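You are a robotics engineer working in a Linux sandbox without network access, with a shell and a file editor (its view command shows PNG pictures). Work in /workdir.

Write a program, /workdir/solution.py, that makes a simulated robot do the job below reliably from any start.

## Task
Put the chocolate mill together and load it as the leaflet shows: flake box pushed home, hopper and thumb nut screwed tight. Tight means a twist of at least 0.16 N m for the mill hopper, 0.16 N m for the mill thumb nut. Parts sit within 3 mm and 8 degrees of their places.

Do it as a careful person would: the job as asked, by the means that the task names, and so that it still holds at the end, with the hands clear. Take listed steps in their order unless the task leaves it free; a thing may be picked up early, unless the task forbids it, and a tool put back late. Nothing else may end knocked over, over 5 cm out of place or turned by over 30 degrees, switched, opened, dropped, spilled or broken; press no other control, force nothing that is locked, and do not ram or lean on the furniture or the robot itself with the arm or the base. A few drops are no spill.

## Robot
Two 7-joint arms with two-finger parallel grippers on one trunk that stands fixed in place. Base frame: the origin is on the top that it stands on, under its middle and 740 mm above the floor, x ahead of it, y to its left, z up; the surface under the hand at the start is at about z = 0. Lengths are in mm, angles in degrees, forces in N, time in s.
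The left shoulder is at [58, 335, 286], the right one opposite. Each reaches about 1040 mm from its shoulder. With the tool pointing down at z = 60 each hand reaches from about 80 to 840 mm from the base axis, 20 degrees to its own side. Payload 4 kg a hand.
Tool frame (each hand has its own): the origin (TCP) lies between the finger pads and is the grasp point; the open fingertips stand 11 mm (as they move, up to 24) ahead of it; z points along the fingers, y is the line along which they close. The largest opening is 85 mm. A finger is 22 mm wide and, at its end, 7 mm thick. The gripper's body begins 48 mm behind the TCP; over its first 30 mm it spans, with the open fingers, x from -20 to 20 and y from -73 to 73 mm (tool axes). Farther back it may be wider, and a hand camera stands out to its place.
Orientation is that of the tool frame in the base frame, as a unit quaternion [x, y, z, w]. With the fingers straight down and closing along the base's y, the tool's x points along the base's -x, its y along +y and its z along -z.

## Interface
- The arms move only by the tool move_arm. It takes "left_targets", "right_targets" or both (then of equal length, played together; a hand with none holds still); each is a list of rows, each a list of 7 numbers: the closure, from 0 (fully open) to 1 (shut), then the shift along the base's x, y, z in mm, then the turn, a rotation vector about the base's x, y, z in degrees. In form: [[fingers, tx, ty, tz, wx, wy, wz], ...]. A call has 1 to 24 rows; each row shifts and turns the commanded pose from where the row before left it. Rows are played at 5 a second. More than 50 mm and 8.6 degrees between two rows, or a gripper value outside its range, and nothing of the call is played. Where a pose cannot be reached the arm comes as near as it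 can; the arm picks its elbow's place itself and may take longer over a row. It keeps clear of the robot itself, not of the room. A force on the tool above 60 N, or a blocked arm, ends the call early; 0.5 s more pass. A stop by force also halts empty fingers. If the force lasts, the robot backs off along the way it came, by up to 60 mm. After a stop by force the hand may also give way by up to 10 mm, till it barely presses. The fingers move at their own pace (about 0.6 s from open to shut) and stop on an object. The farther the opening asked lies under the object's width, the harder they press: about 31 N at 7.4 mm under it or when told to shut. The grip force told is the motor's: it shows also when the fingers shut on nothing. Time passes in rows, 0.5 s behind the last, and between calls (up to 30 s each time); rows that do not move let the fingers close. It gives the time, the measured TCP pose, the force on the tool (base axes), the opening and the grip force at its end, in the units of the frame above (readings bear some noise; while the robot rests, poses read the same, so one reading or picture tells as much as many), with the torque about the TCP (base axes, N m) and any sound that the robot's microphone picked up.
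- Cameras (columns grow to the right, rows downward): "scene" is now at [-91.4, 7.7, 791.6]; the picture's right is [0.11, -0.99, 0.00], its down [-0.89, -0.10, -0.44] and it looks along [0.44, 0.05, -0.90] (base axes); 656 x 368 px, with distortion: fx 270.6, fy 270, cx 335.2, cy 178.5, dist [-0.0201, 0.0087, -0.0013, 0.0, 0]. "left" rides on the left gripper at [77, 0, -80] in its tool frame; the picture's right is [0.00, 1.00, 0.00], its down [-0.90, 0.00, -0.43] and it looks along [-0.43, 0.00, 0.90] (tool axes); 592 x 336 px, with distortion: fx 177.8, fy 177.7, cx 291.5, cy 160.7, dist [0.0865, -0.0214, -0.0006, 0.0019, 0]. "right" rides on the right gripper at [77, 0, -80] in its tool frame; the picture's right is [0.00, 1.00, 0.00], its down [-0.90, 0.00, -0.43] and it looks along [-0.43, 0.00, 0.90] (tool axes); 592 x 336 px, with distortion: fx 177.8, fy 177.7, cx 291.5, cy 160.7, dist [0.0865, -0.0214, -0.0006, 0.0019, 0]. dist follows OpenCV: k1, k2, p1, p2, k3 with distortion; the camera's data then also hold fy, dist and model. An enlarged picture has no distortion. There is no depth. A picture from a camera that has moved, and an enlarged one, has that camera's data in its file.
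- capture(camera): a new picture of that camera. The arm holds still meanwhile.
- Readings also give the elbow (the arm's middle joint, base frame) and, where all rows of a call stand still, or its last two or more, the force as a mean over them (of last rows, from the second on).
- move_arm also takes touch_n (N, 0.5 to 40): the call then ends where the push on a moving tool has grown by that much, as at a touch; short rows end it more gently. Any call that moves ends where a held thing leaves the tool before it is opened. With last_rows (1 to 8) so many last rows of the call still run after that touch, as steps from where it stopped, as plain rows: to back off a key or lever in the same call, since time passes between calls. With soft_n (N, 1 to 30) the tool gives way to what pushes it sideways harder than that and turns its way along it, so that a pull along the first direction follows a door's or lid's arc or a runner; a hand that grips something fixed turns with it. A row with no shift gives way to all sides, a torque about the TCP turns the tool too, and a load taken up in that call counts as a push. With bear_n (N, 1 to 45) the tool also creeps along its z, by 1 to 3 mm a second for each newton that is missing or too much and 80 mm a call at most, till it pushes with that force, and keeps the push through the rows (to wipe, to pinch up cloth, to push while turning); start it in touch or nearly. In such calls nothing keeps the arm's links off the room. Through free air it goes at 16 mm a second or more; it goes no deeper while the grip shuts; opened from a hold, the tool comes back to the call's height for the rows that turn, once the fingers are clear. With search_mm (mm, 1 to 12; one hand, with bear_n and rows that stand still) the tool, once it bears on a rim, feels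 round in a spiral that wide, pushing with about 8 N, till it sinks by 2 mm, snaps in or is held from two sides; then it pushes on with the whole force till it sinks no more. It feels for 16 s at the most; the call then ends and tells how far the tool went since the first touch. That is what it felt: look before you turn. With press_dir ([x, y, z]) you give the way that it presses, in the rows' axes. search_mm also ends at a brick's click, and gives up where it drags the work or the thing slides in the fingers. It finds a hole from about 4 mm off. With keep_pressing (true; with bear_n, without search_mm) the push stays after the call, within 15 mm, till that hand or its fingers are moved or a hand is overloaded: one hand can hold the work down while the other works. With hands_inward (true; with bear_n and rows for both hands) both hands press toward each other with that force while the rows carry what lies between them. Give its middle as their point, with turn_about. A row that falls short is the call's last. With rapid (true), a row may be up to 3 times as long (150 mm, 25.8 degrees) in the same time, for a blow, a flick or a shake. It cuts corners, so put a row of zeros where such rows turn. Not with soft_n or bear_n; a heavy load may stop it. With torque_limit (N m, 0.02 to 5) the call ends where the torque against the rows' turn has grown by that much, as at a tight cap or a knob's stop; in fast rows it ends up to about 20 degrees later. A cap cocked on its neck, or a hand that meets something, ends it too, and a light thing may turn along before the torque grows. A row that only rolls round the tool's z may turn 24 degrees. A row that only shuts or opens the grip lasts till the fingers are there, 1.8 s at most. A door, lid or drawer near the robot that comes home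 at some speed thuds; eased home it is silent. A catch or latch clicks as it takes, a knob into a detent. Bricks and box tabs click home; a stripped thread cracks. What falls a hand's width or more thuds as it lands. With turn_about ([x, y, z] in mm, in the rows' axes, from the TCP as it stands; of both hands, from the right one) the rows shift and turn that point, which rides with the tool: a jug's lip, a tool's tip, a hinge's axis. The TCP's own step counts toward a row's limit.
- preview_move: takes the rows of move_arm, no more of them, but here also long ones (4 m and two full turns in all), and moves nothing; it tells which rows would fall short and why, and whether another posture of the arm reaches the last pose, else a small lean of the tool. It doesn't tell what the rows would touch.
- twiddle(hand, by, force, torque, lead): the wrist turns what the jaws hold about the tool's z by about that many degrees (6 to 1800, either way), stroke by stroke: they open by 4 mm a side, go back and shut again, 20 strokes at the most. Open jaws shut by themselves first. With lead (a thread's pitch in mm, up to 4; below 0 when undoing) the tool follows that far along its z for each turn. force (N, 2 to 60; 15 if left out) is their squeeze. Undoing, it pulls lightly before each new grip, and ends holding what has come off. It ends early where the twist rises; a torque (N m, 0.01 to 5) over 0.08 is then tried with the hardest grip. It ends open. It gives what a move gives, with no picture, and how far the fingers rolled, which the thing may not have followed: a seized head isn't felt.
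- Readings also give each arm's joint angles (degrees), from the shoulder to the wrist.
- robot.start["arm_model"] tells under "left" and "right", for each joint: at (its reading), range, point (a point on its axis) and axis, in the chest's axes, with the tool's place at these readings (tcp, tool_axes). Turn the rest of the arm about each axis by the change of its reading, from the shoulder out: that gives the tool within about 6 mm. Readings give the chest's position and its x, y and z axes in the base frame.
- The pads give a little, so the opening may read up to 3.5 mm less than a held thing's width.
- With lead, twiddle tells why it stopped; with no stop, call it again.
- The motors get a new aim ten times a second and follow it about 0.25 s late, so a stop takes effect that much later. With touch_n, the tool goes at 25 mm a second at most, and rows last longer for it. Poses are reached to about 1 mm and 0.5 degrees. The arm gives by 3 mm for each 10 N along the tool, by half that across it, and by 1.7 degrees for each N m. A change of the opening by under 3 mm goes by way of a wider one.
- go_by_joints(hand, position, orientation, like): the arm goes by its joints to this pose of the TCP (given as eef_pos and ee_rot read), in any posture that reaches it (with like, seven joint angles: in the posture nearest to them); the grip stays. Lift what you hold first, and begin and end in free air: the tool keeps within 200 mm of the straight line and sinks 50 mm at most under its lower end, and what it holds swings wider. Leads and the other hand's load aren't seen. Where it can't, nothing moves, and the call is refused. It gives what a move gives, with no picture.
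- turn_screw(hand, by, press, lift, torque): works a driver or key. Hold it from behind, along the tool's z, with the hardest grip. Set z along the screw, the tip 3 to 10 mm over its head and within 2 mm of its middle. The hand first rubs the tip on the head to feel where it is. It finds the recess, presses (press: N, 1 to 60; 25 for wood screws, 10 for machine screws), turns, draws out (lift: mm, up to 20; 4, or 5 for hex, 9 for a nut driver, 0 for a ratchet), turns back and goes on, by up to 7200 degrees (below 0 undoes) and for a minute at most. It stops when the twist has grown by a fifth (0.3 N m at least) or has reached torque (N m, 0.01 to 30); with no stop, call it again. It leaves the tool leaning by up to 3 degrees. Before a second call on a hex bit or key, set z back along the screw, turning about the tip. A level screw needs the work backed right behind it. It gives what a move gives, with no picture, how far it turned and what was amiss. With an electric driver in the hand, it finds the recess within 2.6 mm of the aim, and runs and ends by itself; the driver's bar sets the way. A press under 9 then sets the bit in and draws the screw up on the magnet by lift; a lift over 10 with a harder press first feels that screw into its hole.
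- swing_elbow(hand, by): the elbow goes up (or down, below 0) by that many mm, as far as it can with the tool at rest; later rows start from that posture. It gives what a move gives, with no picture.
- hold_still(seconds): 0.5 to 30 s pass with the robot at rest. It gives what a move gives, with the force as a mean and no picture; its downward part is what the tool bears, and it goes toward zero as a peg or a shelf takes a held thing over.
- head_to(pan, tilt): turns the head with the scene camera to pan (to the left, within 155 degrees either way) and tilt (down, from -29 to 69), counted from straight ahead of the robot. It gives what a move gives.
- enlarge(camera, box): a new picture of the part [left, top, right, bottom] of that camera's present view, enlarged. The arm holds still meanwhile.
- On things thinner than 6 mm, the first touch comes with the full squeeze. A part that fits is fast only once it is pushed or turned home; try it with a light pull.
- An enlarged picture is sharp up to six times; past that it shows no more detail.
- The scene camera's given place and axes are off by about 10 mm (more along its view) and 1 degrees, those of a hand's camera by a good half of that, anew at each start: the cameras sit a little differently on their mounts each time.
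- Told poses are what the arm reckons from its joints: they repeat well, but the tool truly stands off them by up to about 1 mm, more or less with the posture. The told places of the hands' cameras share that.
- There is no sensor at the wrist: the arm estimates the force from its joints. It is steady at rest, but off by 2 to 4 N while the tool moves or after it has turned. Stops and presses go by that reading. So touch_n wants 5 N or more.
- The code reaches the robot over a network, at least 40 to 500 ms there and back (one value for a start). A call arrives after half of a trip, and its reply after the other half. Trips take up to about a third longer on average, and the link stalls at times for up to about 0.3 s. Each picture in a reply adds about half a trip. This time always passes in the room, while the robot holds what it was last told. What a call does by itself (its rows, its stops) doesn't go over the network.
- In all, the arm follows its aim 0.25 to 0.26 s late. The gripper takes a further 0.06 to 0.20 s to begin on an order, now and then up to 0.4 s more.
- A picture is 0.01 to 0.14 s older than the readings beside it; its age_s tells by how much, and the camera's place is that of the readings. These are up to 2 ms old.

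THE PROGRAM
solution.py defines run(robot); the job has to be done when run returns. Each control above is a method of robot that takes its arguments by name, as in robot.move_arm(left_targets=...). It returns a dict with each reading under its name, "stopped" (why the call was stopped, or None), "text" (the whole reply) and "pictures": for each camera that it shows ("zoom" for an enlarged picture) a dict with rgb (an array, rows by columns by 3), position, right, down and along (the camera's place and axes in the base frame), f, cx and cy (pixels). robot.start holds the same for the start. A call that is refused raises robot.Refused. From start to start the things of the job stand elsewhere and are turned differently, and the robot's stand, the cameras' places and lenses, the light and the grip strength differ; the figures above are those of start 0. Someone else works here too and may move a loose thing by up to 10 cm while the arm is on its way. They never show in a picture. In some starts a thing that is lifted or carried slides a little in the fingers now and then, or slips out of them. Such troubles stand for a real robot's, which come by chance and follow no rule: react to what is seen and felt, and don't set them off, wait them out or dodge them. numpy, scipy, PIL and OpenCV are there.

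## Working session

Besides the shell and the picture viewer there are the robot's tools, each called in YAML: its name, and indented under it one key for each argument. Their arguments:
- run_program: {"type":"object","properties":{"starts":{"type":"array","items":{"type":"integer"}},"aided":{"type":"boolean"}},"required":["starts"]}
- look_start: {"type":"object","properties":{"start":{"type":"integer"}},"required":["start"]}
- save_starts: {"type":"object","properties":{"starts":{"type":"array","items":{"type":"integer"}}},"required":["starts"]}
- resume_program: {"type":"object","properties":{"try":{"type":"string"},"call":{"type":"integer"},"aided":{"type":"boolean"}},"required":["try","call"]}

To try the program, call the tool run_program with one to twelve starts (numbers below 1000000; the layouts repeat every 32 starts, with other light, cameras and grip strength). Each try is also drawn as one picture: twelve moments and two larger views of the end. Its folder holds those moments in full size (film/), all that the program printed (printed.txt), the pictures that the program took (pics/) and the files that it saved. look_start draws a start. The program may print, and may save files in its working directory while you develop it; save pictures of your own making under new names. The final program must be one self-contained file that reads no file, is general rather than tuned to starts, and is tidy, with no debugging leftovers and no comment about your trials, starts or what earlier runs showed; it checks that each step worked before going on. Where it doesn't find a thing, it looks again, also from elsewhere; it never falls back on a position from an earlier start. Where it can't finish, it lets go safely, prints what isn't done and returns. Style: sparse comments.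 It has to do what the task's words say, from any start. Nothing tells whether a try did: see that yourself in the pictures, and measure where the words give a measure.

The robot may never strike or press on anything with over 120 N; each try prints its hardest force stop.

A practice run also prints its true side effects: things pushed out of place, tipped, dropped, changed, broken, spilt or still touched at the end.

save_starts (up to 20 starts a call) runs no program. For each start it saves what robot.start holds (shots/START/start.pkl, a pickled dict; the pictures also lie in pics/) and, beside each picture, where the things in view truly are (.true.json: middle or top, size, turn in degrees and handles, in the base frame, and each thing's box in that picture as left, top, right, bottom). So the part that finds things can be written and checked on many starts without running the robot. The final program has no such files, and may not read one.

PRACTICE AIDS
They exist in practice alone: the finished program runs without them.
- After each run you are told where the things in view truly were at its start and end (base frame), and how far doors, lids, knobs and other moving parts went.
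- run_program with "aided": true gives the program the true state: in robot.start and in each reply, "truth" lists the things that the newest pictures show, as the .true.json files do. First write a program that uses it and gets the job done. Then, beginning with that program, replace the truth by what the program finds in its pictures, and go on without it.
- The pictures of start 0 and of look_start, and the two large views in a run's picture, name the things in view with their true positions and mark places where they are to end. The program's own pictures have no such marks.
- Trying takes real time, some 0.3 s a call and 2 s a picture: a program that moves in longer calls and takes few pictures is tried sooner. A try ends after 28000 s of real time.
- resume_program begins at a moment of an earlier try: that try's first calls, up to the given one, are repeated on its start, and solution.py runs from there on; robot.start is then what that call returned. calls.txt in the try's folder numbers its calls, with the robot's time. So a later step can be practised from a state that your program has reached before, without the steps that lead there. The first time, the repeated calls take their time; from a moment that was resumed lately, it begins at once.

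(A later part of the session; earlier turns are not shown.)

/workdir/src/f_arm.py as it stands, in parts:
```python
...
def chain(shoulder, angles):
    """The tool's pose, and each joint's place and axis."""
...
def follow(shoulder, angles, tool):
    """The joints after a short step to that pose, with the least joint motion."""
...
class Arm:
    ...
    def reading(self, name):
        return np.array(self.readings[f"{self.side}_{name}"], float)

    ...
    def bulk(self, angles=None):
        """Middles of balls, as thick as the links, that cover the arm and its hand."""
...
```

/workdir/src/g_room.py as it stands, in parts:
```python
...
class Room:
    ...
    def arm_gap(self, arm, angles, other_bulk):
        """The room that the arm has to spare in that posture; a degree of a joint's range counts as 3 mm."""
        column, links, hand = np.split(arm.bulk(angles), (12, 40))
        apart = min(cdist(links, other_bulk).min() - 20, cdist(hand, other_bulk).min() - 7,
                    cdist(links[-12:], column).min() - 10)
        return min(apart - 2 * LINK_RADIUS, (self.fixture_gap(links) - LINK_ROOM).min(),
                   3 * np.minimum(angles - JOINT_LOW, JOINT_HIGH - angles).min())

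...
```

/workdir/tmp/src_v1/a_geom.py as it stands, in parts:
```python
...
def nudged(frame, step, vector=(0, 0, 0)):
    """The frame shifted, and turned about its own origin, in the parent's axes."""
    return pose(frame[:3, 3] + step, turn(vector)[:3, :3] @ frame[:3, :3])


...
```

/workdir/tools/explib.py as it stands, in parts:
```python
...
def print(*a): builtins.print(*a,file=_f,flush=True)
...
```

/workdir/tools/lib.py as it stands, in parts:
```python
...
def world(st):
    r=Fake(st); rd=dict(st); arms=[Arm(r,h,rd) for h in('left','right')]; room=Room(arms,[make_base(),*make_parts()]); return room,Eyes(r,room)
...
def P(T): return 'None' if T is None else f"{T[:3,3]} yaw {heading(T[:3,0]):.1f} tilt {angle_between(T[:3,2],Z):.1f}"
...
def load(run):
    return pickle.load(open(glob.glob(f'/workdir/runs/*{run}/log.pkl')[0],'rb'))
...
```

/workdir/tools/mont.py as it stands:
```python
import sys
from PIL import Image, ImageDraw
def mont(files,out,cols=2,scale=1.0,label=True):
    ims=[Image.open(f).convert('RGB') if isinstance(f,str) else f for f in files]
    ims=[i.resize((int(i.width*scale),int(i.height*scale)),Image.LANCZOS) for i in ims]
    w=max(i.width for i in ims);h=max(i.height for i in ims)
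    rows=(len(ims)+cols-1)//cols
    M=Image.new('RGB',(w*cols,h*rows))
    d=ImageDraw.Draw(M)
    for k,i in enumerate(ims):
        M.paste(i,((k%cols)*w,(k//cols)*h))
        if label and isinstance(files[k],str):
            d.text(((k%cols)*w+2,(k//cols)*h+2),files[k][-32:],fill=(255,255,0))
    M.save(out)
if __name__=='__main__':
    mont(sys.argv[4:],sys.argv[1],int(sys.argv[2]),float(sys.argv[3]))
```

run_program:
  starts: [2023,2055,2087,2032,2036,2042,2046,2047,2040,2041,2034,2033]
  aided: true

```text
start 2023: the program ran to its end; ended at 1006 s after 414 calls; force stops 0; side effects: none; picture: runs/036_start2023/film.png
truly, at the start (base frame, mm): chocolate mill base middle [227.0, -196.0, 77.0], turned -162.0 degrees; mill flake box middle [187.0, -35.0, 18.0], turned -84.0 degrees; grating disc middle [15.0, 136.0, 9.0], turned -179.0 degrees; white chocolate wheel middle [371.0, -463.0, 17.0], turned -75.0 degrees; mill crank middle [274.0, -533.0, 27.0], turned 169.0 degrees; mill hopper middle [288.0, 273.0, 30.0], turned -173.0 degrees; chocolate mill leaflet middle [471.0, -202.0, 133.0], turned -90.0 degrees; marble crank board middle [249.0, -421.0, 4.0], turned -90.0 degrees
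truly, at the end (base frame, mm): chocolate mill base middle [227.0, -196.0, 77.0], turned -162.0 degrees; mill flake box middle [230.0, -204.0, 34.0], turned -162.0 degrees; grating disc middle [234.0, -217.0, 71.0], turned 129.0 degrees; white chocolate wheel middle [235.0, -218.0, 77.0], turned 33.0 degrees; mill press plate middle [235.0, -217.0, 116.0], turned -162.0 degrees; mill crank middle [206.0, -226.0, 151.0], turned -164.0 degrees; mill hopper middle [234.0, -217.0, 88.0], turned -156.0 degrees; mill thumb nut middle [234.0, -217.0, 151.0], turned 161.0 degrees
grating disc: the left arm finds no clear way
chocolate wheel: it lies otherwise than it seemed
The mill is assembled and loaded.
real 1279 cpu 125 began 08:13:23

start 2055: the program ran to its end; ended at 1013 s after 511 calls; force stops 0; side effects: none; picture: runs/036_start2055/film.png
truly, at the start (base frame, mm): chocolate mill base middle [227.0, -196.0, 77.0], turned -162.0 degrees; mill flake box middle [187.0, -35.0, 18.0], turned -84.0 degrees; grating disc middle [15.0, 136.0, 9.0], turned -179.0 degrees; white chocolate wheel middle [371.0, -463.0, 17.0], turned -75.0 degrees; mill crank middle [274.0, -533.0, 27.0], turned 169.0 degrees; mill hopper middle [288.0, 273.0, 30.0], turned -173.0 degrees; chocolate mill leaflet middle [471.0, -202.0, 133.0], turned -90.0 degrees; marble crank board middle [249.0, -421.0, 4.0], turned -90.0 degrees
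truly, at the end (base frame, mm): chocolate mill base middle [227.0, -196.0, 77.0], turned -162.0 degrees; mill flake box middle [229.0, -204.0, 34.0], turned -162.0 degrees; grating disc middle [234.0, -217.0, 71.0], turned 176.0 degrees; white chocolate wheel middle [235.0, -218.0, 77.0], turned 34.0 degrees; mill press plate middle [235.0, -217.0, 116.0], turned -163.0 degrees; mill crank middle [206.0, -226.0, 151.0], turned -164.0 degrees; mill hopper middle [234.0, -217.0, 88.0], turned -154.0 degrees; mill thumb nut middle [234.0, -217.0, 151.0], turned -83.0 degrees
truly, parts that move: kettle lid turns from 0 (shut) to 82 (open) degrees: -0 at the start, -0 to -0 on the way, -0 at the end; kettle switch turns from 0 (shut) to 14 (open) degrees: 0 at the start, 0 to 0 on the way, 0 at the end; top sink unit drawer slides from 0 (shut) to 475 (open) mm: 0 at the start, 0 to 0 on the way, 0 at the end
flake box: the fingers met something on their way
flake box: it caught on its way in
chocolate wheel: it lies otherwise than it seemed
crank: no hand can get at it
The mill is assembled and loaded.
real 1325 cpu 108 began 08:13:27

start 2087: the program ran to its end; ended at 1128 s after 468 calls; force stops 0; side effects: none; picture: runs/036_start2087/film.png
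truly, at the start (base frame, mm): chocolate mill base middle [227.0, -196.0, 77.0], turned -162.0 degrees; mill flake box middle [187.0, -35.0, 18.0], turned -84.0 degrees; grating disc middle [15.0, 136.0, 9.0], turned -179.0 degrees; white chocolate wheel middle [371.0, -463.0, 17.0], turned -75.0 degrees; mill press plate middle [186.0, -518.0, 34.0], turned 131.0 degrees; mill crank middle [274.0, -533.0, 27.0], turned 169.0 degrees; mill hopper middle [288.0, 273.0, 30.0], turned -173.0 degrees; chocolate mill leaflet middle [471.0, -202.0, 133.0], turned -90.0 degrees; marble crank board middle [249.0, -421.0, 4.0], turned -90.0 degrees
truly, at the end (base frame, mm): chocolate mill base middle [227.0, -196.0, 77.0], turned -162.0 degrees; mill flake box middle [229.0, -204.0, 34.0], turned -162.0 degrees; grating disc middle [233.0, -217.0, 71.0], turned 129.0 degrees; white chocolate wheel middle [234.0, -219.0, 77.0], turned 36.0 degrees; mill press plate middle [235.0, -217.0, 116.0], turned -162.0 degrees; mill crank middle [206.0, -226.0, 151.0], turned -163.0 degrees; mill hopper middle [234.0, -217.0, 88.0], turned -157.0 degrees; mill thumb nut middle [234.0, -217.0, 151.0], turned 130.0 degrees
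flake box: it is no longer where it was
grating disc: the left arm finds no clear way
chocolate wheel: it lies otherwise than it seemed
crank: it lies otherwise than it seemed
crank: it slipped out of the fingers
The mill is assembled and loaded.
real 1422 cpu 110 began 08:13:04

start 2032: the program ran to its end; ended at 738 s after 313 calls; force stops 0; side effects: none; picture: runs/036_start2032/film.png
truly, at the start (base frame, mm): chocolate mill base middle [179.0, -47.0, 77.0], turned -44.0 degrees; mill flake box middle [405.0, 174.0, 26.0], turned -135.0 degrees; grating disc middle [60.0, 159.0, 9.0], turned -139.0 degrees; white chocolate wheel middle [545.0, -399.0, 13.0], turned -91.0 degrees; mill press plate middle [440.0, -261.0, 29.0], turned 165.0 degrees; mill hopper middle [355.0, 341.0, 29.0], turned -18.0 degrees; mill thumb nut middle [359.0, -158.0, 8.0], turned 33.0 degrees; chocolate mill leaflet middle [581.0, -70.0, 133.0], turned -89.0 degrees; marble disc board middle [318.0, 221.0, 4.0], turned -90.0 degrees; marble crank board middle [318.0, -314.0, 4.0], turned -90.0 degrees
truly, at the end (base frame, mm): chocolate mill base middle [179.0, -47.0, 77.0], turned -44.0 degrees; mill flake box middle [185.0, -41.0, 34.0], turned -44.0 degrees; grating disc middle [195.0, -30.0, 71.0], turned -143.0 degrees; white chocolate wheel middle [194.0, -30.0, 77.0], turned -8.0 degrees; mill press plate middle [194.0, -30.0, 116.0], turned 135.0 degrees; mill crank middle [216.0, -51.0, 151.0], turned -46.0 degrees; mill hopper middle [195.0, -30.0, 88.0], turned -122.0 degrees; mill thumb nut middle [195.0, -30.0, 151.0], turned 65.0 degrees
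grating disc: the left arm finds no clear way
grating disc: the right arm finds no clear way
The mill is assembled and loaded.
real 1041 cpu 73 began 08:13:25

start 2036: the program ran to its end; ended at 751 s after 346 calls; force stops 0; side effects: none; picture: runs/036_start2036/film.png
truly, at the start (base frame, mm): chocolate mill base middle [274.0, -58.0, 77.0], turned 89.0 degrees; mill flake box middle [434.0, 236.0, 26.0], turned -168.0 degrees; grating disc middle [445.0, -14.0, 9.0], turned 132.0 degrees; white chocolate wheel middle [232.0, 67.0, 13.0], turned -76.0 degrees; mill press plate middle [309.0, -265.0, 34.0], turned -120.0 degrees; mill crank middle [397.0, -423.0, 30.0], turned -69.0 degrees; mill hopper middle [233.0, 370.0, 24.0], turned -125.0 degrees; mill thumb nut middle [225.0, -179.0, 8.0], turned -115.0 degrees; chocolate mill leaflet middle [618.0, -53.0, 133.0], turned -94.0 degrees; marble disc board middle [368.0, 221.0, 4.0], turned -90.0 degrees; marble crank board middle [361.0, -344.0, 4.0], turned -105.0 degrees
truly, at the end (base frame, mm): chocolate mill base middle [274.0, -58.0, 77.0], turned 89.0 degrees; mill flake box middle [265.0, -58.0, 34.0], turned 89.0 degrees; grating disc middle [251.0, -57.0, 71.0], turned 148.0 degrees; white chocolate wheel middle [251.0, -58.0, 77.0], turned -99.0 degrees; mill press plate middle [251.0, -58.0, 116.0], turned -1.0 degrees; mill crank middle [253.0, -28.0, 151.0], turned 87.0 degrees; mill hopper middle [251.0, -58.0, 88.0], turned 171.0 degrees; mill thumb nut middle [251.0, -58.0, 151.0], turned 52.0 degrees
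flake box: it slipped out of the fingers
thumb nut: it slipped out of the fingers
The mill is assembled and loaded.
real 1025 cpu 66 began 08:13:04

start 2042: the program ran to its end; ended at 768 s after 354 calls; force stops 0; side effects: none; picture: runs/036_start2042/film.png
truly, at the start (base frame, mm): chocolate mill base middle [325.0, -38.0, 77.0], turned 156.0 degrees; mill flake box middle [374.0, 175.0, 26.0], turned 26.0 degrees; grating disc middle [241.0, 314.0, 17.0], turned -167.0 degrees; white chocolate wheel middle [376.0, -189.0, 13.0], turned 93.0 degrees; mill press plate middle [162.0, -246.0, 26.0], turned 80.0 degrees; mill hopper middle [366.0, 350.0, 28.0], turned 174.0 degrees; mill thumb nut middle [327.0, -372.0, 16.0], turned 43.0 degrees; chocolate mill leaflet middle [551.0, -142.0, 133.0], turned -95.0 degrees; marble crank board middle [282.0, -317.0, 4.0], turned -124.0 degrees
truly, at the end (base frame, mm): chocolate mill base middle [325.0, -38.0, 77.0], turned 156.0 degrees; mill flake box middle [322.0, -46.0, 34.0], turned 156.0 degrees; grating disc middle [317.0, -59.0, 71.0], turned 162.0 degrees; white chocolate wheel middle [316.0, -60.0, 77.0], turned 92.0 degrees; mill press plate middle [316.0, -59.0, 116.0], turned 66.0 degrees; mill crank middle [289.0, -47.0, 151.0], turned 154.0 degrees; mill hopper middle [316.0, -59.0, 88.0], turned 107.0 degrees; mill thumb nut middle [316.0, -59.0, 151.0], turned 95.0 degrees
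press plate: the fingers missed it
press plate: it lies otherwise than it seemed
The mill is assembled and loaded.
real 1068 cpu 71 began 08:13:04

start 2046: the program ran to its end; ended at 789 s after 354 calls; force stops 0; side effects: none; picture: runs/036_start2046/film.png
truly, at the start (base frame, mm): chocolate mill base middle [333.0, -120.0, 77.0], turned 93.0 degrees; mill flake box middle [131.0, 78.0, 18.0], turned -50.0 degrees; grating disc middle [409.0, 368.0, 9.0], turned -64.0 degrees; white chocolate wheel middle [263.0, 0.0, 13.0], turned 152.0 degrees; mill press plate middle [301.0, -353.0, 34.0], turned -16.0 degrees; mill crank middle [615.0, -343.0, 22.0], turned -127.0 degrees; mill hopper middle [409.0, 181.0, 32.0], turned 72.0 degrees; mill thumb nut middle [387.0, -524.0, 8.0], turned 42.0 degrees; marble disc board middle [333.0, 152.0, 4.0], turned -91.0 degrees; chocolate mill leaflet middle [598.0, -37.0, 133.0], turned -95.0 degrees; marble crank board middle [313.0, -329.0, 4.0], turned -91.0 degrees
truly, at the end (base frame, mm): chocolate mill base middle [333.0, -120.0, 77.0], turned 93.0 degrees; mill flake box middle [324.0, -120.0, 34.0], turned 93.0 degrees; grating disc middle [310.0, -122.0, 71.0], turned -110.0 degrees; white chocolate wheel middle [310.0, -121.0, 77.0], turned 125.0 degrees; mill press plate middle [310.0, -122.0, 116.0], turned 3.0 degrees; mill crank middle [309.0, -92.0, 151.0], turned 91.0 degrees; mill hopper middle [311.0, -122.0, 88.0], turned 45.0 degrees; mill thumb nut middle [311.0, -122.0, 151.0], turned 115.0 degrees
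grating disc: it slipped out of the fingers
grating disc: it slipped out of the fingers
The mill is assembled and loaded.
real 1072 cpu 65 began 08:13:43

start 2047: the program ran to its end; ended at 820 s after 324 calls; force stops 0; side effects: none; picture: runs/036_start2047/film.png
truly, at the start (base frame, mm): chocolate mill base middle [332.0, -200.0, 77.0], turned -90.0 degrees; mill flake box middle [159.0, 167.0, 24.0], turned 52.0 degrees; grating disc middle [388.0, -28.0, 9.0], turned 162.0 degrees; white chocolate wheel middle [222.0, -417.0, 21.0], turned -132.0 degrees; mill press plate middle [164.0, -247.0, 26.0], turned -174.0 degrees; mill crank middle [267.0, -44.0, 22.0], turned 180.0 degrees; mill hopper middle [167.0, -148.0, 24.0], turned 20.0 degrees; chocolate mill leaflet middle [580.0, -184.0, 133.0], turned -89.0 degrees; marble crank board middle [306.0, -400.0, 4.0], turned -88.0 degrees; marble disc board middle [270.0, 145.0, 4.0], turned -96.0 degrees
truly, at the end (base frame, mm): chocolate mill base middle [332.0, -200.0, 77.0], turned -90.0 degrees; mill flake box middle [340.0, -201.0, 34.0], turned -90.0 degrees; grating disc middle [355.0, -200.0, 71.0], turned 141.0 degrees; white chocolate wheel middle [355.0, -201.0, 77.0], turned -63.0 degrees; mill press plate middle [355.0, -199.0, 116.0], turned -91.0 degrees; mill crank middle [354.0, -229.0, 151.0], turned -92.0 degrees; mill hopper middle [354.0, -200.0, 88.0], turned 34.0 degrees; mill thumb nut middle [354.0, -200.0, 151.0], turned -174.0 degrees
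The mill is assembled and loaded.
real 1063 cpu 63 began 08:13:03

start 2040: the program ran to its end; ended at 742 s after 268 calls; force stops 0; side effects: none; picture: runs/036_start2040/film.png
truly, at the start (base frame, mm): chocolate mill base middle [406.0, -31.0, 77.0], turned 114.0 degrees; mill flake box middle [217.0, 227.0, 26.0], turned 16.0 degrees; grating disc middle [314.0, 344.0, 17.0], turned 134.0 degrees; white chocolate wheel middle [233.0, -196.0, 13.0], turned 84.0 degrees; mill press plate middle [535.0, -338.0, 26.0], turned 127.0 degrees; mill crank middle [431.0, -281.0, 30.0], turned 57.0 degrees; mill hopper middle [400.0, 188.0, 28.0], turned -161.0 degrees; mill thumb nut middle [153.0, -84.0, 8.0], turned 43.0 degrees; chocolate mill leaflet middle [627.0, -24.0, 133.0], turned -90.0 degrees; marble crank board middle [378.0, -254.0, 4.0], turned -92.0 degrees; marble disc board middle [288.0, 291.0, 4.0], turned -82.0 degrees
truly, at the end (base frame, mm): chocolate mill base middle [406.0, -31.0, 77.0], turned 114.0 degrees; mill flake box middle [398.0, -33.0, 34.0], turned 114.0 degrees; grating disc middle [385.0, -40.0, 71.0], turned 77.0 degrees; white chocolate wheel middle [385.0, -40.0, 77.0], turned 106.0 degrees; mill press plate middle [386.0, -40.0, 116.0], turned -157.0 degrees; mill crank middle [374.0, -12.0, 151.0], turned 111.0 degrees; mill hopper middle [385.0, -40.0, 88.0], turned 179.0 degrees; mill thumb nut middle [385.0, -40.0, 151.0], turned -13.0 degrees
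The mill is assembled and loaded.
real 975 cpu 44 began 08:13:26

start 2041: the program ran to its end; ended at 783 s after 309 calls; force stops 0; side effects: none; picture: runs/036_start2041/film.png
truly, at the start (base frame, mm): chocolate mill base middle [320.0, 216.0, 77.0], turned 162.0 degrees; mill flake box middle [601.0, 450.0, 18.0], turned 115.0 degrees; grating disc middle [370.0, 364.0, 17.0], turned -23.0 degrees; white chocolate wheel middle [138.0, 111.0, 13.0], turned -174.0 degrees; mill press plate middle [449.0, 6.0, 34.0], turned -176.0 degrees; mill crank middle [182.0, -103.0, 22.0], turned 98.0 degrees; mill hopper middle [332.0, 578.0, 32.0], turned 1.0 degrees; mill thumb nut middle [470.0, 212.0, 8.0], turned 119.0 degrees; marble disc board middle [332.0, 494.0, 4.0], turned -114.0 degrees; marble crank board middle [368.0, -64.0, 4.0], turned -90.0 degrees; chocolate mill leaflet middle [633.0, 172.0, 133.0], turned -89.0 degrees
truly, at the end (base frame, mm): chocolate mill base middle [320.0, 215.0, 77.0], turned 161.0 degrees; mill flake box middle [318.0, 207.0, 34.0], turned 162.0 degrees; grating disc middle [313.0, 194.0, 71.0], turned -1.0 degrees; white chocolate wheel middle [313.0, 194.0, 77.0], turned 176.0 degrees; mill press plate middle [314.0, 194.0, 116.0], turned -110.0 degrees; mill crank middle [285.0, 205.0, 151.0], turned 158.0 degrees; mill hopper middle [313.0, 194.0, 88.0], turned -79.0 degrees; mill thumb nut middle [313.0, 194.0, 151.0], turned 123.0 degrees
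The mill is assembled and loaded.
real 1103 cpu 115 began 08:13:48

start 2034: the program ran to its end; ended at 991 s after 419 calls; force stops 0; side effects: none; picture: runs/036_start2034/film.png
truly, at the start (base frame, mm): chocolate mill base middle [177.0, -179.0, 77.0], turned -90.0 degrees; mill flake box middle [238.0, 187.0, 26.0], turned 39.0 degrees; grating disc middle [363.0, -114.0, 9.0], turned 151.0 degrees; white chocolate wheel middle [380.0, -276.0, 13.0], turned -164.0 degrees; mill press plate middle [213.0, -547.0, 34.0], turned 1.0 degrees; mill crank middle [387.0, -427.0, 28.0], turned 63.0 degrees; mill hopper middle [203.0, -42.0, 24.0], turned 132.0 degrees; mill thumb nut middle [305.0, -269.0, 8.0], turned -149.0 degrees; chocolate mill leaflet middle [563.0, -161.0, 133.0], turned -91.0 degrees; marble crank board middle [284.0, -467.0, 4.0], turned -66.0 degrees; marble disc board middle [296.0, 149.0, 4.0], turned -117.0 degrees
truly, at the end (base frame, mm): chocolate mill base middle [218.0, -179.0, 77.0], turned -90.0 degrees; mill flake box middle [227.0, -178.0, 34.0], turned -90.0 degrees; grating disc middle [241.0, -179.0, 71.0], turned 157.0 degrees; white chocolate wheel middle [241.0, -178.0, 77.0], turned -138.0 degrees; mill press plate middle [241.0, -178.0, 116.0], turned 91.0 degrees; mill crank middle [241.0, -208.0, 151.0], turned -91.0 degrees; mill hopper middle [241.0, -179.0, 88.0], turned 118.0 degrees; mill thumb nut middle [241.0, -179.0, 151.0], turned 157.0 degrees
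flake box: it slipped out of the fingers
crank: it lies otherwise than it seemed
crank: it slipped out of the fingers
crank: it is no longer where it was
crank: it lies otherwise than it seemed
crank: the left arm was stopped: stopped in row 3 (left hand): the arm was blocked (upper arm on something outside); the commanded pose is now the measured one
The mill is assembled and loaded.
real 1275 cpu 132 began 08:13:48

start 2033: the program ran to its end; ended at 668 s after 282 calls; force stops 0; side effects: none; picture: runs/036_start2033/film.png
truly, at the start (base frame, mm): chocolate mill base middle [325.0, -70.0, 77.0], turned -92.0 degrees; mill flake box middle [293.0, -211.0, 18.0], turned -78.0 degrees; grating disc middle [259.0, 287.0, 9.0], turned 95.0 degrees; white chocolate wheel middle [401.0, -207.0, 13.0], turned 22.0 degrees; mill press plate middle [399.0, -354.0, 34.0], turned 58.0 degrees; mill crank middle [491.0, -505.0, 22.0], turned 58.0 degrees; mill hopper middle [147.0, -18.0, 24.0], turned -145.0 degrees; mill thumb nut middle [246.0, -569.0, 8.0], turned -56.0 degrees; chocolate mill leaflet middle [577.0, -174.0, 133.0], turned -90.0 degrees; marble disc board middle [318.0, 121.0, 4.0], turned -90.0 degrees; marble crank board middle [317.0, -414.0, 4.0], turned -90.0 degrees
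truly, at the end (base frame, mm): chocolate mill base middle [325.0, -70.0, 77.0], turned -92.0 degrees; mill flake box middle [333.0, -71.0, 34.0], turned -92.0 degrees; grating disc middle [348.0, -71.0, 71.0], turned 67.0 degrees; white chocolate wheel middle [347.0, -72.0, 77.0], turned 41.0 degrees; mill press plate middle [348.0, -71.0, 116.0], turned 87.0 degrees; mill crank middle [346.0, -101.0, 151.0], turned -94.0 degrees; mill hopper middle [347.0, -71.0, 88.0], turned -117.0 degrees; mill thumb nut middle [347.0, -71.0, 151.0], turned 20.0 degrees
flake box: it is no longer where it was
flake box: it is no longer where it was
The mill is assembled and loaded.
real 948 cpu 60 began 08:13:48
```

```bash
cd /workdir && grep -n "SETBACK\|walls\|GRIP\|REPLAN" runs/036_start2034/out.txt | cut -c1-200; grep -n -B12 -A8 "upper arm on" runs/036_start2034/out.txt | cut -c1-260 | head -60; grep -l "was blocked" runs/03*/out.txt
```

```text
5:  16.3 walls [715, 440, 685] [array([296.45, 150.6 ]), array([ 291.79, -455.01])]
67: 117.0 GRIP flake box left 17.40 5.30 [263.66 153.99  44.84] yaw -50.7 tilt 179.6
78: 132.0 SETBACK flake box it slipped out of the fingers
84: 139.3 GRIP flake box left 57 -1.10 [249.31 175.15  41.78] yaw -49.2 tilt 179.2
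116: 205.1 GRIP grating disc right 17.80 -0.60 [ 362.85 -113.95   33.34] yaw 30.0 tilt 179.5
142: 237.6 GRIP hopper right 59 -0.80 [203.36 -41.27  52.56] yaw 60.0 tilt 179.9
178: 345.1 GRIP chocolate wheel right 45.20 -0.60 [ 380.4  -276.44   39.02] yaw 15.0 tilt 179.7
204: 379.0 GRIP press plate right 14.40 -0.55 [ 213.11 -546.36   72.03] yaw -88.2 tilt 179.5
231: 417.6 GRIP crank right 26 -0.45 [ 375.27 -450.4    38.75] yaw 62.8 tilt 169.0
234: 421.2 SETBACK crank it lies otherwise than it seemed
237: 426.3 GRIP crank right 22 -0.80 [ 405.03 -396.38   48.86] yaw -28.1 tilt 169.2
258: 464.7 GRIP crank left 26 -0.45 [246.71  -0.06  27.03] yaw 0.2 tilt 177.7
267: 480.8 SETBACK crank it slipped out of the fingers
287: 528.1 GRIP crank right 11.60 4.10 [280.3  -51.66  43.01] yaw -19.7 tilt 168.0
293: 536.5 SETBACK crank it is no longer where it was
296: 541.6 GRIP crank right 11.60 3.60 [290.94 -52.16  31.87] yaw -22.2 tilt 164.6
317: 578.4 SETBACK crank it lies otherwise than it seemed
323: 595.9 GRIP crank left 22 3.50 [335.09 161.67  37.68] yaw 109.6 tilt 154.4
325: 601.1 SETBACK crank the left arm was stopped: stopped in row 3 (left hand): the arm was blocked (upper arm on something outside); the commanded pose is now the measured one
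329: 605.6 GRIP crank left 22 4.50 [337.57 156.87  38.82] yaw 108.5 tilt 168.8
351: 645.0 GRIP crank left 22 -0.80 [307.52 146.38  61.07] yaw -42.2 tilt 174.5
354: 652.6 GRIP crank left 22 -0.80 [305.82 149.73  53.36] yaw -28.3 tilt 179.0
370: 675.4 GRIP crank left 26 -0.45 [333.45  94.53  36.27] yaw -59.9 tilt 172.4
373: 678.8 GRIP crank left 26 -0.45 [332.63  96.32  34.37] yaw -59.8 tilt 180.0
401: 730.9 GRIP thumb nut right 30 -0.60 [ 304.83 -268.13   28.78] yaw 90.0 tilt 179.8
312- 577.0    # 297 move r 12  [240.8, 132.1, 141.8] F [1.2, -2.2, -2.8] Mz -0.13 w 85.30 0.10 J [62, 58, -11, 51, 4, 101, -58] 
313- 578.4    # 298 move r 3  [262.1, 170.7, 180.8] F [2.5, -1.6, -1.7] Mz 0.17 w 85.30 0.00 J [73, 61, -8, 37, 18, 110, -46] 
314- 578.4 pin crank [281.64 114.66  19.16] yaw 18.3 tilt 15.1 0.44
315- 578.4 leads crank [(0.66, [337.0, 162.0]), (0.49, [251.0, -175.0]), (0.06, [119.0, 77.0])]
316- 578.4 pin crank [287.1  107.17  20.66] yaw 16.6 tilt 85.9 0.66
317- 578.4 SETBACK crank it lies otherwise than it seemed
318- 588.0    # 302 move r 12  [542.8, -169.8, 459.1] F [0.7, -1.9, -3.2] Mz 0.12 w 85.30 0.10 J [21, 28, -3, 42, 8, 107, -24] 
319- 590.9    # 303 move r 11  [326.0, -517.7, 692.8] F [3.7, -3.8, -1.5] Mz 0.31 w 85.30 0.00 J [-16, -9, 12, 48, 6, 104, -4] 
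320- 594.2    # 304 move l 12  [400.9, 161.8, 272.4] F [0.3, -3.2, -0.9] Mz -0.01 w 85.30 0.00 J [21, 5, 5, 110, -15, 56, -87] 
321- 595.9    # 305 move l 4  [314.7, 167.3, 168.0] F [0.2, -3.8, 0.3] Mz -0.17 w 85.30 0.20 J [25, 9, 6, 128, -19, 42, -113] 
322- 595.9 pin crank [287.51 106.1   19.92] yaw 18.0 tilt 85.4 0.64
323- 595.9 GRIP crank left 22 3.50 [335.09 161.67  37.68] yaw 109.6 tilt 154.4
324: 601.1    # 308 move l 3  [328.8, 158.5, 92.0] F [0.8, -2.4, -1.2] Mz -0.19 w 62.30 0.00 J [-11, 26, -26, 140, -58, 15, -62] ['the left upper arm leant on something, up to 100 N', 'hardest press of base, trunk or arm so far: 72 N', 'stops so far: 1', 'stop
325: 601.1 SETBACK crank the left arm was stopped: stopped in row 3 (left hand): the arm was blocked (upper arm on something outside); the commanded pose is now the measured one
326- 604.2    # 309 move l 9 {'touch_n': 7} [354.0, 133.5, 117.1] F [0.3, 0.6, -1.2] Mz -0.05 w 85.30 0.00 J [0, 22, -17, 133, -48, 23, -77] ['hardest press of base, trunk or arm so far: 72 N', 'stops so far: 1']
327- 605.6    # 310 move l 3  [309.3, 164.0, 169.1] F [0.9, -0.5, 1.2] Mz -0.16 w 85.30 0.00 J [33, 8, 11, 130, -19, 40, -116] ['hardest press of base, trunk or arm so far: 72 N', 'stops so far: 1']
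328- 605.6 pin crank [288.2  105.88  20.14] yaw 17.8 tilt 85.5 0.61
329- 605.6 GRIP crank left 22 4.50 [337.57 156.87  38.82] yaw 108.5 tilt 168.8
330- 609.1    # 313 move l 2  [337.5, 167.3, 87.1] F [-0.9, -0.3, 2.3] Mz 0.08 w 62.30 0.10 J [25, 23, 6, 132, -31, 26, -99] ['hardest press of base, trunk or arm so far: 72 N', 'stops so far: 1']
331- 609.1 measure crank [286.9  107.45  22.12] yaw 16.8 tilt 86.2 [-1.3   1.57  0.46 -1.09  1.19 -0.97] 0.64 0.64
332- 610.8    # 315 move l 3  [338.8, 165.4, 75.2] F [-0.9, -1.3, 0.2] Mz 0.10 w 35.30 0.10 J [22, 25, 4, 132, -34, 25, -94] ['hardest press of base, trunk or arm so far: 72 N', 'stops so far: 1']
333- 613.0    # 316 move l 8 {'touch_n': 7} [337.4, 158.1, 37.6] F [0.6, 1.1, 0.5] Mz -0.08 w 35.30 0.10 J [18, 32, -3, 133, -40, 16, -89] ['hardest press of base, trunk or arm so far: 72 N', 'stops so far: 1']
runs/036_start2034/out.txt
```

View /workdir/runs/036_start2034/film.png

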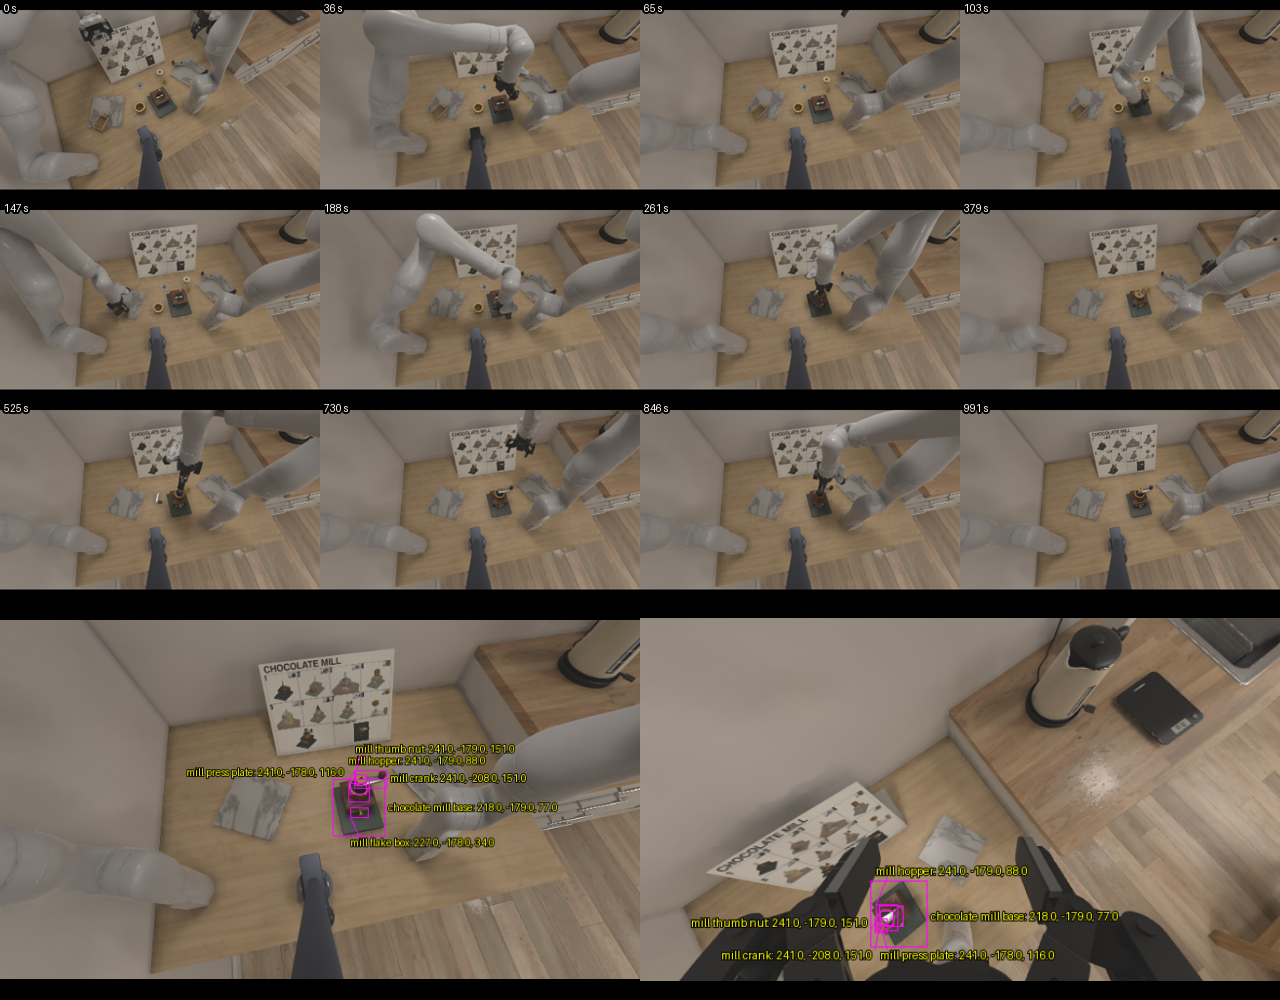

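```bash
cd /workdir && sed -n 20,80p tools/lib.py; grep -n "def map_table" -A45 src/h_eyes.py; grep -h "leant on" runs/0[23]*/out.txt | cut -c1-220 | head -20; grep -c "leant on" runs/0[23]*/out.txt | grep -v ":0"
```

```text
def true_frame(th,t): return pose(t['centre'])@turn(Z*t['yaw'])@pose(-th.shape.middle)
class Fake:
    class Refused(Exception): pass
    def __init__(s,st): s.start=st
def world(st):
    r=Fake(st); rd=dict(st); arms=[Arm(r,h,rd) for h in('left','right')]; room=Room(arms,[make_base(),*make_parts()]); return room,Eyes(r,room)
QUIET=False
def note(*a):
    if not QUIET: print(*(f'{v:.2f}' if isinstance(v,float) else v for v in a))
def P(T): return 'None' if T is None else f"{T[:3,3]} yaw {heading(T[:3,0]):.1f} tilt {angle_between(T[:3,2],Z):.1f}"
def keep(*a,**k): pass
def load(run):
    return pickle.load(open(glob.glob(f'/workdir/runs/*{run}/log.pkl')[0],'rb'))
def truth_at(L,i=None,first=False):
    d={}
    for l in L[:None if i is None else i+1]:
        for t in (l.get('reply') or {}).get('truth') or []:
            if not first or t['name'] not in d: d[t['name']]=t
    return d
def kept(L,tag=None,name=None):
    """yields (entry, view with occlusion, thing)"""
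    w=Worker(Fake(L[0]['reply'])); th={t.name:t for t in w.room.things}
    for e in L:
        if e['kind']=='call': w.arms[0].readings.update(e['reply'])
        if e['kind']=='keep' and tag in (None,e['tag']) and name in (None,e['name']):
            c=L[e['pic']]; cam=c['args']['camera']; arm={'left':w.arms[0],'right':w.arms[1]}.get(cam)
            if arm: arm.wood=e['wood']
            v=w.eyes.view(list(c['reply']['pictures'].values())[0],arm); v.frame=e['cam']; e['camera']=cam
            yield e,v,th[e['name']]
def label(im,text):
    ImageDraw.Draw(im).text((3,3),text,fill=(255,0,0),font_size=14); return im
def crop(v,sh,F,size=330,items=None,margin=1.0):
    m=apply(F,sh.middle); k=size/(2*margin*sh.radius*v.scale(m)); im=draw(v,[(sh,F)] if items is None else items,k); c=v.project(m)*k
    return im.crop((int(c[0]-size/2),int(c[1]-size/2),int(c[0]+size/2),int(c[1]+size/2)))
69:    def map_table(self, with_hands=False):
70-        """Finds the walls, the leaflet and the boards. The hands' cameras stand in if the head's is dazzled."""
71-        room, head = self.room, [] if self.dazzled else [self.view(self.lenses["scene"])]
72-        plan = Plan(head + [self.view(self.capture(arm), arm) for arm in room.arms if with_hands or not head])
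73-        room.walls, room.leaflet = plan.fixtures()
74-        # A camera that sits askew may put the left wall nearer than the shoulder leaves room for.
75-        leftward, offset = room.walls[1]
76-        room.walls[1] = leftward, max(offset, room.arms[0].shoulder @ leftward + 110)
77-        room.boards = plan.boards(room.on_table(plan.points, 100) & room.on_table(plan.points + 90 * room.walls[2][0]))
78-
79-    def learn_wood(self, arm):
80-        """Takes the table's tone as this hand's camera shows it."""
81-        arm.wood = wood_tone(self.capture(arm), self.room.table_spots(10, 40))
82-
83-    def tiles(self, arm=None):
84-        """Enlarged pictures that between them cover what a camera sees of the table."""
85-        wide = self.view(self.lenses[arm.side if arm else "scene"], arm)
86-        spots, views = self.room.table_spots(30, 60), []
87-        if arm:
88-            spots = spots[length(spots[:, :2] - arm.tool[:2, 3]) < 420]
89-        pixels = wide.project(spots[wide.covers(spots, 12)])
90-        half = wide.size * np.clip(wide.f / wide.frame[2, 3], 0.3, 0.6) / 2
91-        while len(pixels) > 2 and len(views) < 10:
92-            covered = (np.abs(pixels - pixels[:, None]) < 0.85 * half).all(-1)
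93-            best = np.argmax(covered @ (1 / covered.sum(1) ** 2))
94-            views.append(self.enlarged(pixels[best], half, arm))
95-            pixels = pixels[~covered[best]]
96-        return views
97-
98-    def places_to_search(self):
99-        """Spots that between them lie near all of the table, those hidden from the head first."""
100-        spots = self.room.table_spots(40, 60)
101-        weights, near = np.where(self.view(self.lenses["scene"]).covers(spots), 1, 5), cdist(spots, spots) < 150
102-        while (near @ weights).max() > 2:
103-            best = np.argmax(near @ weights)
104-            weights[near[best]] = 0
105-            yield spots[best]
106-
107-    @staticmethod
108-    def pin_down(thing, view, near, reach, ground=4.0):
109-        """Searches for the thing as it usually lies, and on its other sides."""
110-        found = search(thing, view, near, reach, turnings(thing), ground)
111-        if thing.rests:
112-            fallen = search(thing, view, near, reach, tumbles(thing), ground)
113-            if fallen.merit > 1.1 * max(found.merit, 0):
114-                found = fallen
 465.3    # 242 move r 6 {'touch_n': 7} [408.4, -118.5, 59.7] F [-0.9, -0.5, -0.3] Mz 0.26 w 22.00 37.60 J [70, 72, 32, 71, 10, 90, -139] ['the right wrist leant on something, up to 60 N', 'hardest press of base, trunk o
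 466.6    # 243 move r 3 {'touch_n': 7} [411.7, -117.0, 58.3] F [-0.5, -0.4, 0.2] Mz 0.14 w 22.00 38.10 J [70, 72, 32, 71, 10, 90, -139] ['the right wrist leant on something, up to 59 N', 'hardest press of base, trunk or
 467.7    # 244 move r 1  [412.0, -114.7, 60.5] F [-0.2, -1.1, 0.6] Mz -0.06 w 31.20 0.00 J [70, 73, 32, 70, 10, 91, -139] ['the right wrist leant on something, up to 69 N', 'hardest press of base, trunk or arm so far: 6
 469.2    # 245 move r 4  [409.6, -78.4, 73.8] F [1.1, 0.2, -0.5] Mz -0.11 w 31.20 0.20 J [70, 75, 32, 61, 10, 99, -138] ['the right wrist leant on something, up to 69 N', 'hardest press of base, trunk or arm so far: 69 
 472.4    # 246 move r 12  [415.7, -134.8, 125.9] F [-1.7, 1.4, -0.7] Mz 0.09 w 85.20 0.10 J [31, 37, 2, 92, 1, 68, -56] ['the right wrist leant on something, up to 15 N', 'hardest press of base, trunk or arm so far: 69 
 505.9    # 266 move r 6 {'touch_n': 7} [411.0, -120.4, 57.1] F [2.4, -1.6, -0.3] Mz -0.26 w 21.60 38.00 J [66, 71, 23, 70, 17, 92, -145] ['the right wrist leant on something, up to 45 N', 'hardest press of base, trunk o
 507.1    # 267 move r 2 {'touch_n': 7} [411.4, -119.0, 57.9] F [-1.1, 0.5, -0.2] Mz 0.15 w 21.60 37.20 J [66, 71, 23, 70, 17, 92, -145] ['the right wrist leant on something, up to 70 N', 'hardest press of base, trunk or
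 508.2    # 268 move r 1  [411.3, -118.9, 58.2] F [-1.3, 1.3, 0.0] Mz 0.19 w 31.20 0.00 J [66, 71, 23, 70, 17, 92, -145] ['the right wrist leant on something, up to 14 N', 'hardest press of base, trunk or arm so far: 69 
 509.6    # 269 move r 4  [410.8, -73.3, 79.1] F [-2.0, 2.2, 1.4] Mz 0.28 w 31.20 0.10 J [67, 73, 23, 60, 16, 101, -143] ['the right wrist leant on something, up to 17 N', 'hardest press of base, trunk or arm so far: 69 
 541.9    # 289 move r 6 {'touch_n': 7} [412.5, -119.9, 62.6] F [2.6, 0.3, -0.6] Mz -0.53 w 21.60 37.60 J [72, 74, 36, 71, 8, 91, -137] ['the right wrist leant on something, up to 67 N', 'hardest press of base, trunk or 
 543.6    # 290 move r 4 {'touch_n': 7} [413.9, -119.7, 62.7] F [0.3, 1.1, -0.6] Mz -0.26 w 21.60 38.30 J [72, 74, 36, 70, 8, 91, -137] ['the right wrist leant on something, up to 70 N', 'hardest press of base, trunk or 
 544.8    # 291 move r 1  [414.2, -119.5, 62.2] F [0.4, 0.5, 0.3] Mz 0.10 w 30.80 0.20 J [72, 74, 36, 70, 8, 90, -137] ['the right wrist leant on something, up to 9 N', 'hardest press of base, trunk or arm so far: 70 N',
 546.2    # 292 move r 4  [412.8, -75.0, 83.5] F [0.1, -0.3, 0.1] Mz 0.03 w 30.80 0.00 J [72, 74, 36, 61, 7, 100, -136] ['the right wrist leant on something, up to 16 N', 'hardest press of base, trunk or arm so far: 70 N
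 601.1    # 308 move l 3  [328.8, 158.5, 92.0] F [0.8, -2.4, -1.2] Mz -0.19 w 62.30 0.00 J [-11, 26, -26, 140, -58, 15, -62] ['the left upper arm leant on something, up to 100 N', 'hardest press of base, trunk or arm so 
runs/024_start29/out.txt:13
runs/036_start2034/out.txt:1
```

```bash
cd /workdir && cat > tmp/b1.py <<'E'
exec(open('/workdir/tools/lib.py').read())
L=load('036_start2034'); room,eyes=world(L[0]['reply']); arm=room.arms[0]
room.walls=[(-Y,715),(Y,440),(X,685)]
for e in L:
    if e['kind']!='call': continue
    if e['n'] in (305,308,313):
        T,q=arm.tool,arm.angles; print(e['n'],'from',q,chain(arm.shoulder,q)[1][3])
        for r in e['args']['left_targets']:
            T=nudged(T,r[1:4],r[4:]); q=follow(arm.shoulder,q,T); print('  ',np.round(r,1),q,chain(arm.shoulder,q)[1][3],room.arm_gap(arm,q,room.arms[1].bulk()))
        arm.readings.update(e['reply']); print('  real',arm.angles,arm.reading('elbow'),chain(arm.shoulder,arm.angles)[1][3],P(arm.tool),P(T))
        if e['n']==308: print(e['reply']['text'][-700:] if 'truth' not in e['reply']['text'] else [l for l in e['reply']['text'].split('\n') if not l.startswith('truth')])
    arm.readings.update(e['reply'])
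print(arm.shoulder); print(L[0]['reply']['arm_model']['left']['range'])
E
python3 tmp/b1.py
```

```text
305 from [-21.3   5.3   5.2 109.8 -14.7  56.3 -86.9] [ 96.21 315.88 704.9 ]
   [  0.  -18.   -2.  -28.7  -0.2   3.5   6.8] [-22.46   6.47   5.04 114.18 -15.56  52.55 -93.86] [103.81 311.89 704.02] 34.094737997325524
   [  0.  -21.1   0.5 -27.4  -0.    3.7   6.9] [ -23.37    7.47    5.18  118.76  -16.79   49.04 -100.2 ] [110.24 308.29 703.13] 37.29978338786282
   [  0.  -22.9   2.5 -25.4   0.4   3.5   6.9] [ -24.37    8.47    5.42  123.3   -18.06   45.56 -106.44] [116.48 304.41 702.11] 40.74677407643338
   [  0.  -24.5   4.6 -23.3   0.8   3.4   7. ] [ -25.46    9.47    5.77  127.82  -19.38   42.12 -112.57] [122.51 300.23 700.96] 44.46090085444865
  real [ -25.1    9.2    5.6  127.9  -19.1   42.2 -112.7] [124. 306. 701.] [120.92 301.46 701.29] [314.7 167.3 168. ] yaw 107.7 tilt 168.0 [314.38 167.43 167.54] yaw 107.7 tilt 167.9
308 from [ -25.1    9.2    5.6  127.9  -19.1   42.2 -112.7] [120.92 301.46 701.29]
   [  0.3  -4.7 -17.2 -21.9  -7.7   0.9  -1.6] [-18.32  13.47   2.76 131.57 -34.36  37.96 -93.26] [153.05 299.19 695.12] 34.29985706466323
   [  0.3  12.7   1.7 -31.4  -6.5  -3.2   1.6] [ -6.29  19.54  -3.57 137.41 -55.99  29.93 -65.1 ] [199.88 314.58 682.47] 16.762869220552346
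   [  0.3   8.4  31.1 -32.    0.7  -3.2   3.1] [  3.67  24.91  -9.29 142.26 -74.6   21.53 -41.12] [236.89 341.33 667.55] 2.2094442963963274
  real [ 11.1  25.7 -25.7 139.7 -57.9  15.3 -62. ] [236.2 371.  666.1] [239.07 365.13 665.07] [328.8 158.5  92. ] yaw 107.4 tilt 154.8 [331.09 182.93  82.76] yaw 109.6 tilt 154.4
93.3]
right_ee_rot: [0.906, -0.289, 0.293, 0.094]
right_wrist_force: [4.4, -2.5, -2.4]
right_moment: [-0.22, 0.41, 0.16]
right_grip_width: 85.3
right_grasp_force: 0.0
right_joint angles: [-15.8, -8.5, 11.6, 48.1, 6.4, 104.4, -3.9]
right_elbow: [0.1, -319.0, 701.9]
left joints allow a turn about the tool's z of: [360.0, -130.0]
the left upper arm leant on something, up to 100 N
chest position: [-0.1, 0.1, 285.9]
chest axes: [[1.0, 0.0, 0.0], [0.0, 1.0, 0.0], [0.0, 0.0, 1.0]]
head pan, tilt: [-11.4, 64.0]
hardest press of base, trunk or arm so far: 72 N
stops so far: 1
stopped in row 3 (left hand): the arm was blocked (upper arm on something outside); the commanded pose is now the measured one
313 from [ -32.8    7.6   11.4  129.7  -18.9   40.3 -115.9] [106.78 299.85 703.  ]
   [  0.3  16.3  -3.4 -40.1  -0.6   0.3  -0.4] [ -29.94   15.49   10.11  130.46  -26.1    33.25 -106.64] [157.37 273.91 691.42] 37.63177747867937
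   [  0.3  12.4   6.  -41.2   0.7   0.    0. ] [-25.93  22.73   7.22 131.56 -32.04  26.07 -98.58] [206.2  258.93 674.03] 34.32041666813444
  real [-25.1  22.6   6.5 131.7 -31.2  26.  -98.8] [208.9 265.9 674. ] [206.44 261.4  674.39] [337.5 167.3  87.1] yaw 108.2 tilt 168.9 [337.95 166.57  87.87] yaw 108.5 tilt 168.8
[ 60.  330.  285.9]
[[-175.0, 175.0], [-126.0, 126.0], [-175.0, 175.0], [2.0, 145.0], [-175.0, 175.0], [-117.0, 117.0], [-175.0, 175.0]]
```

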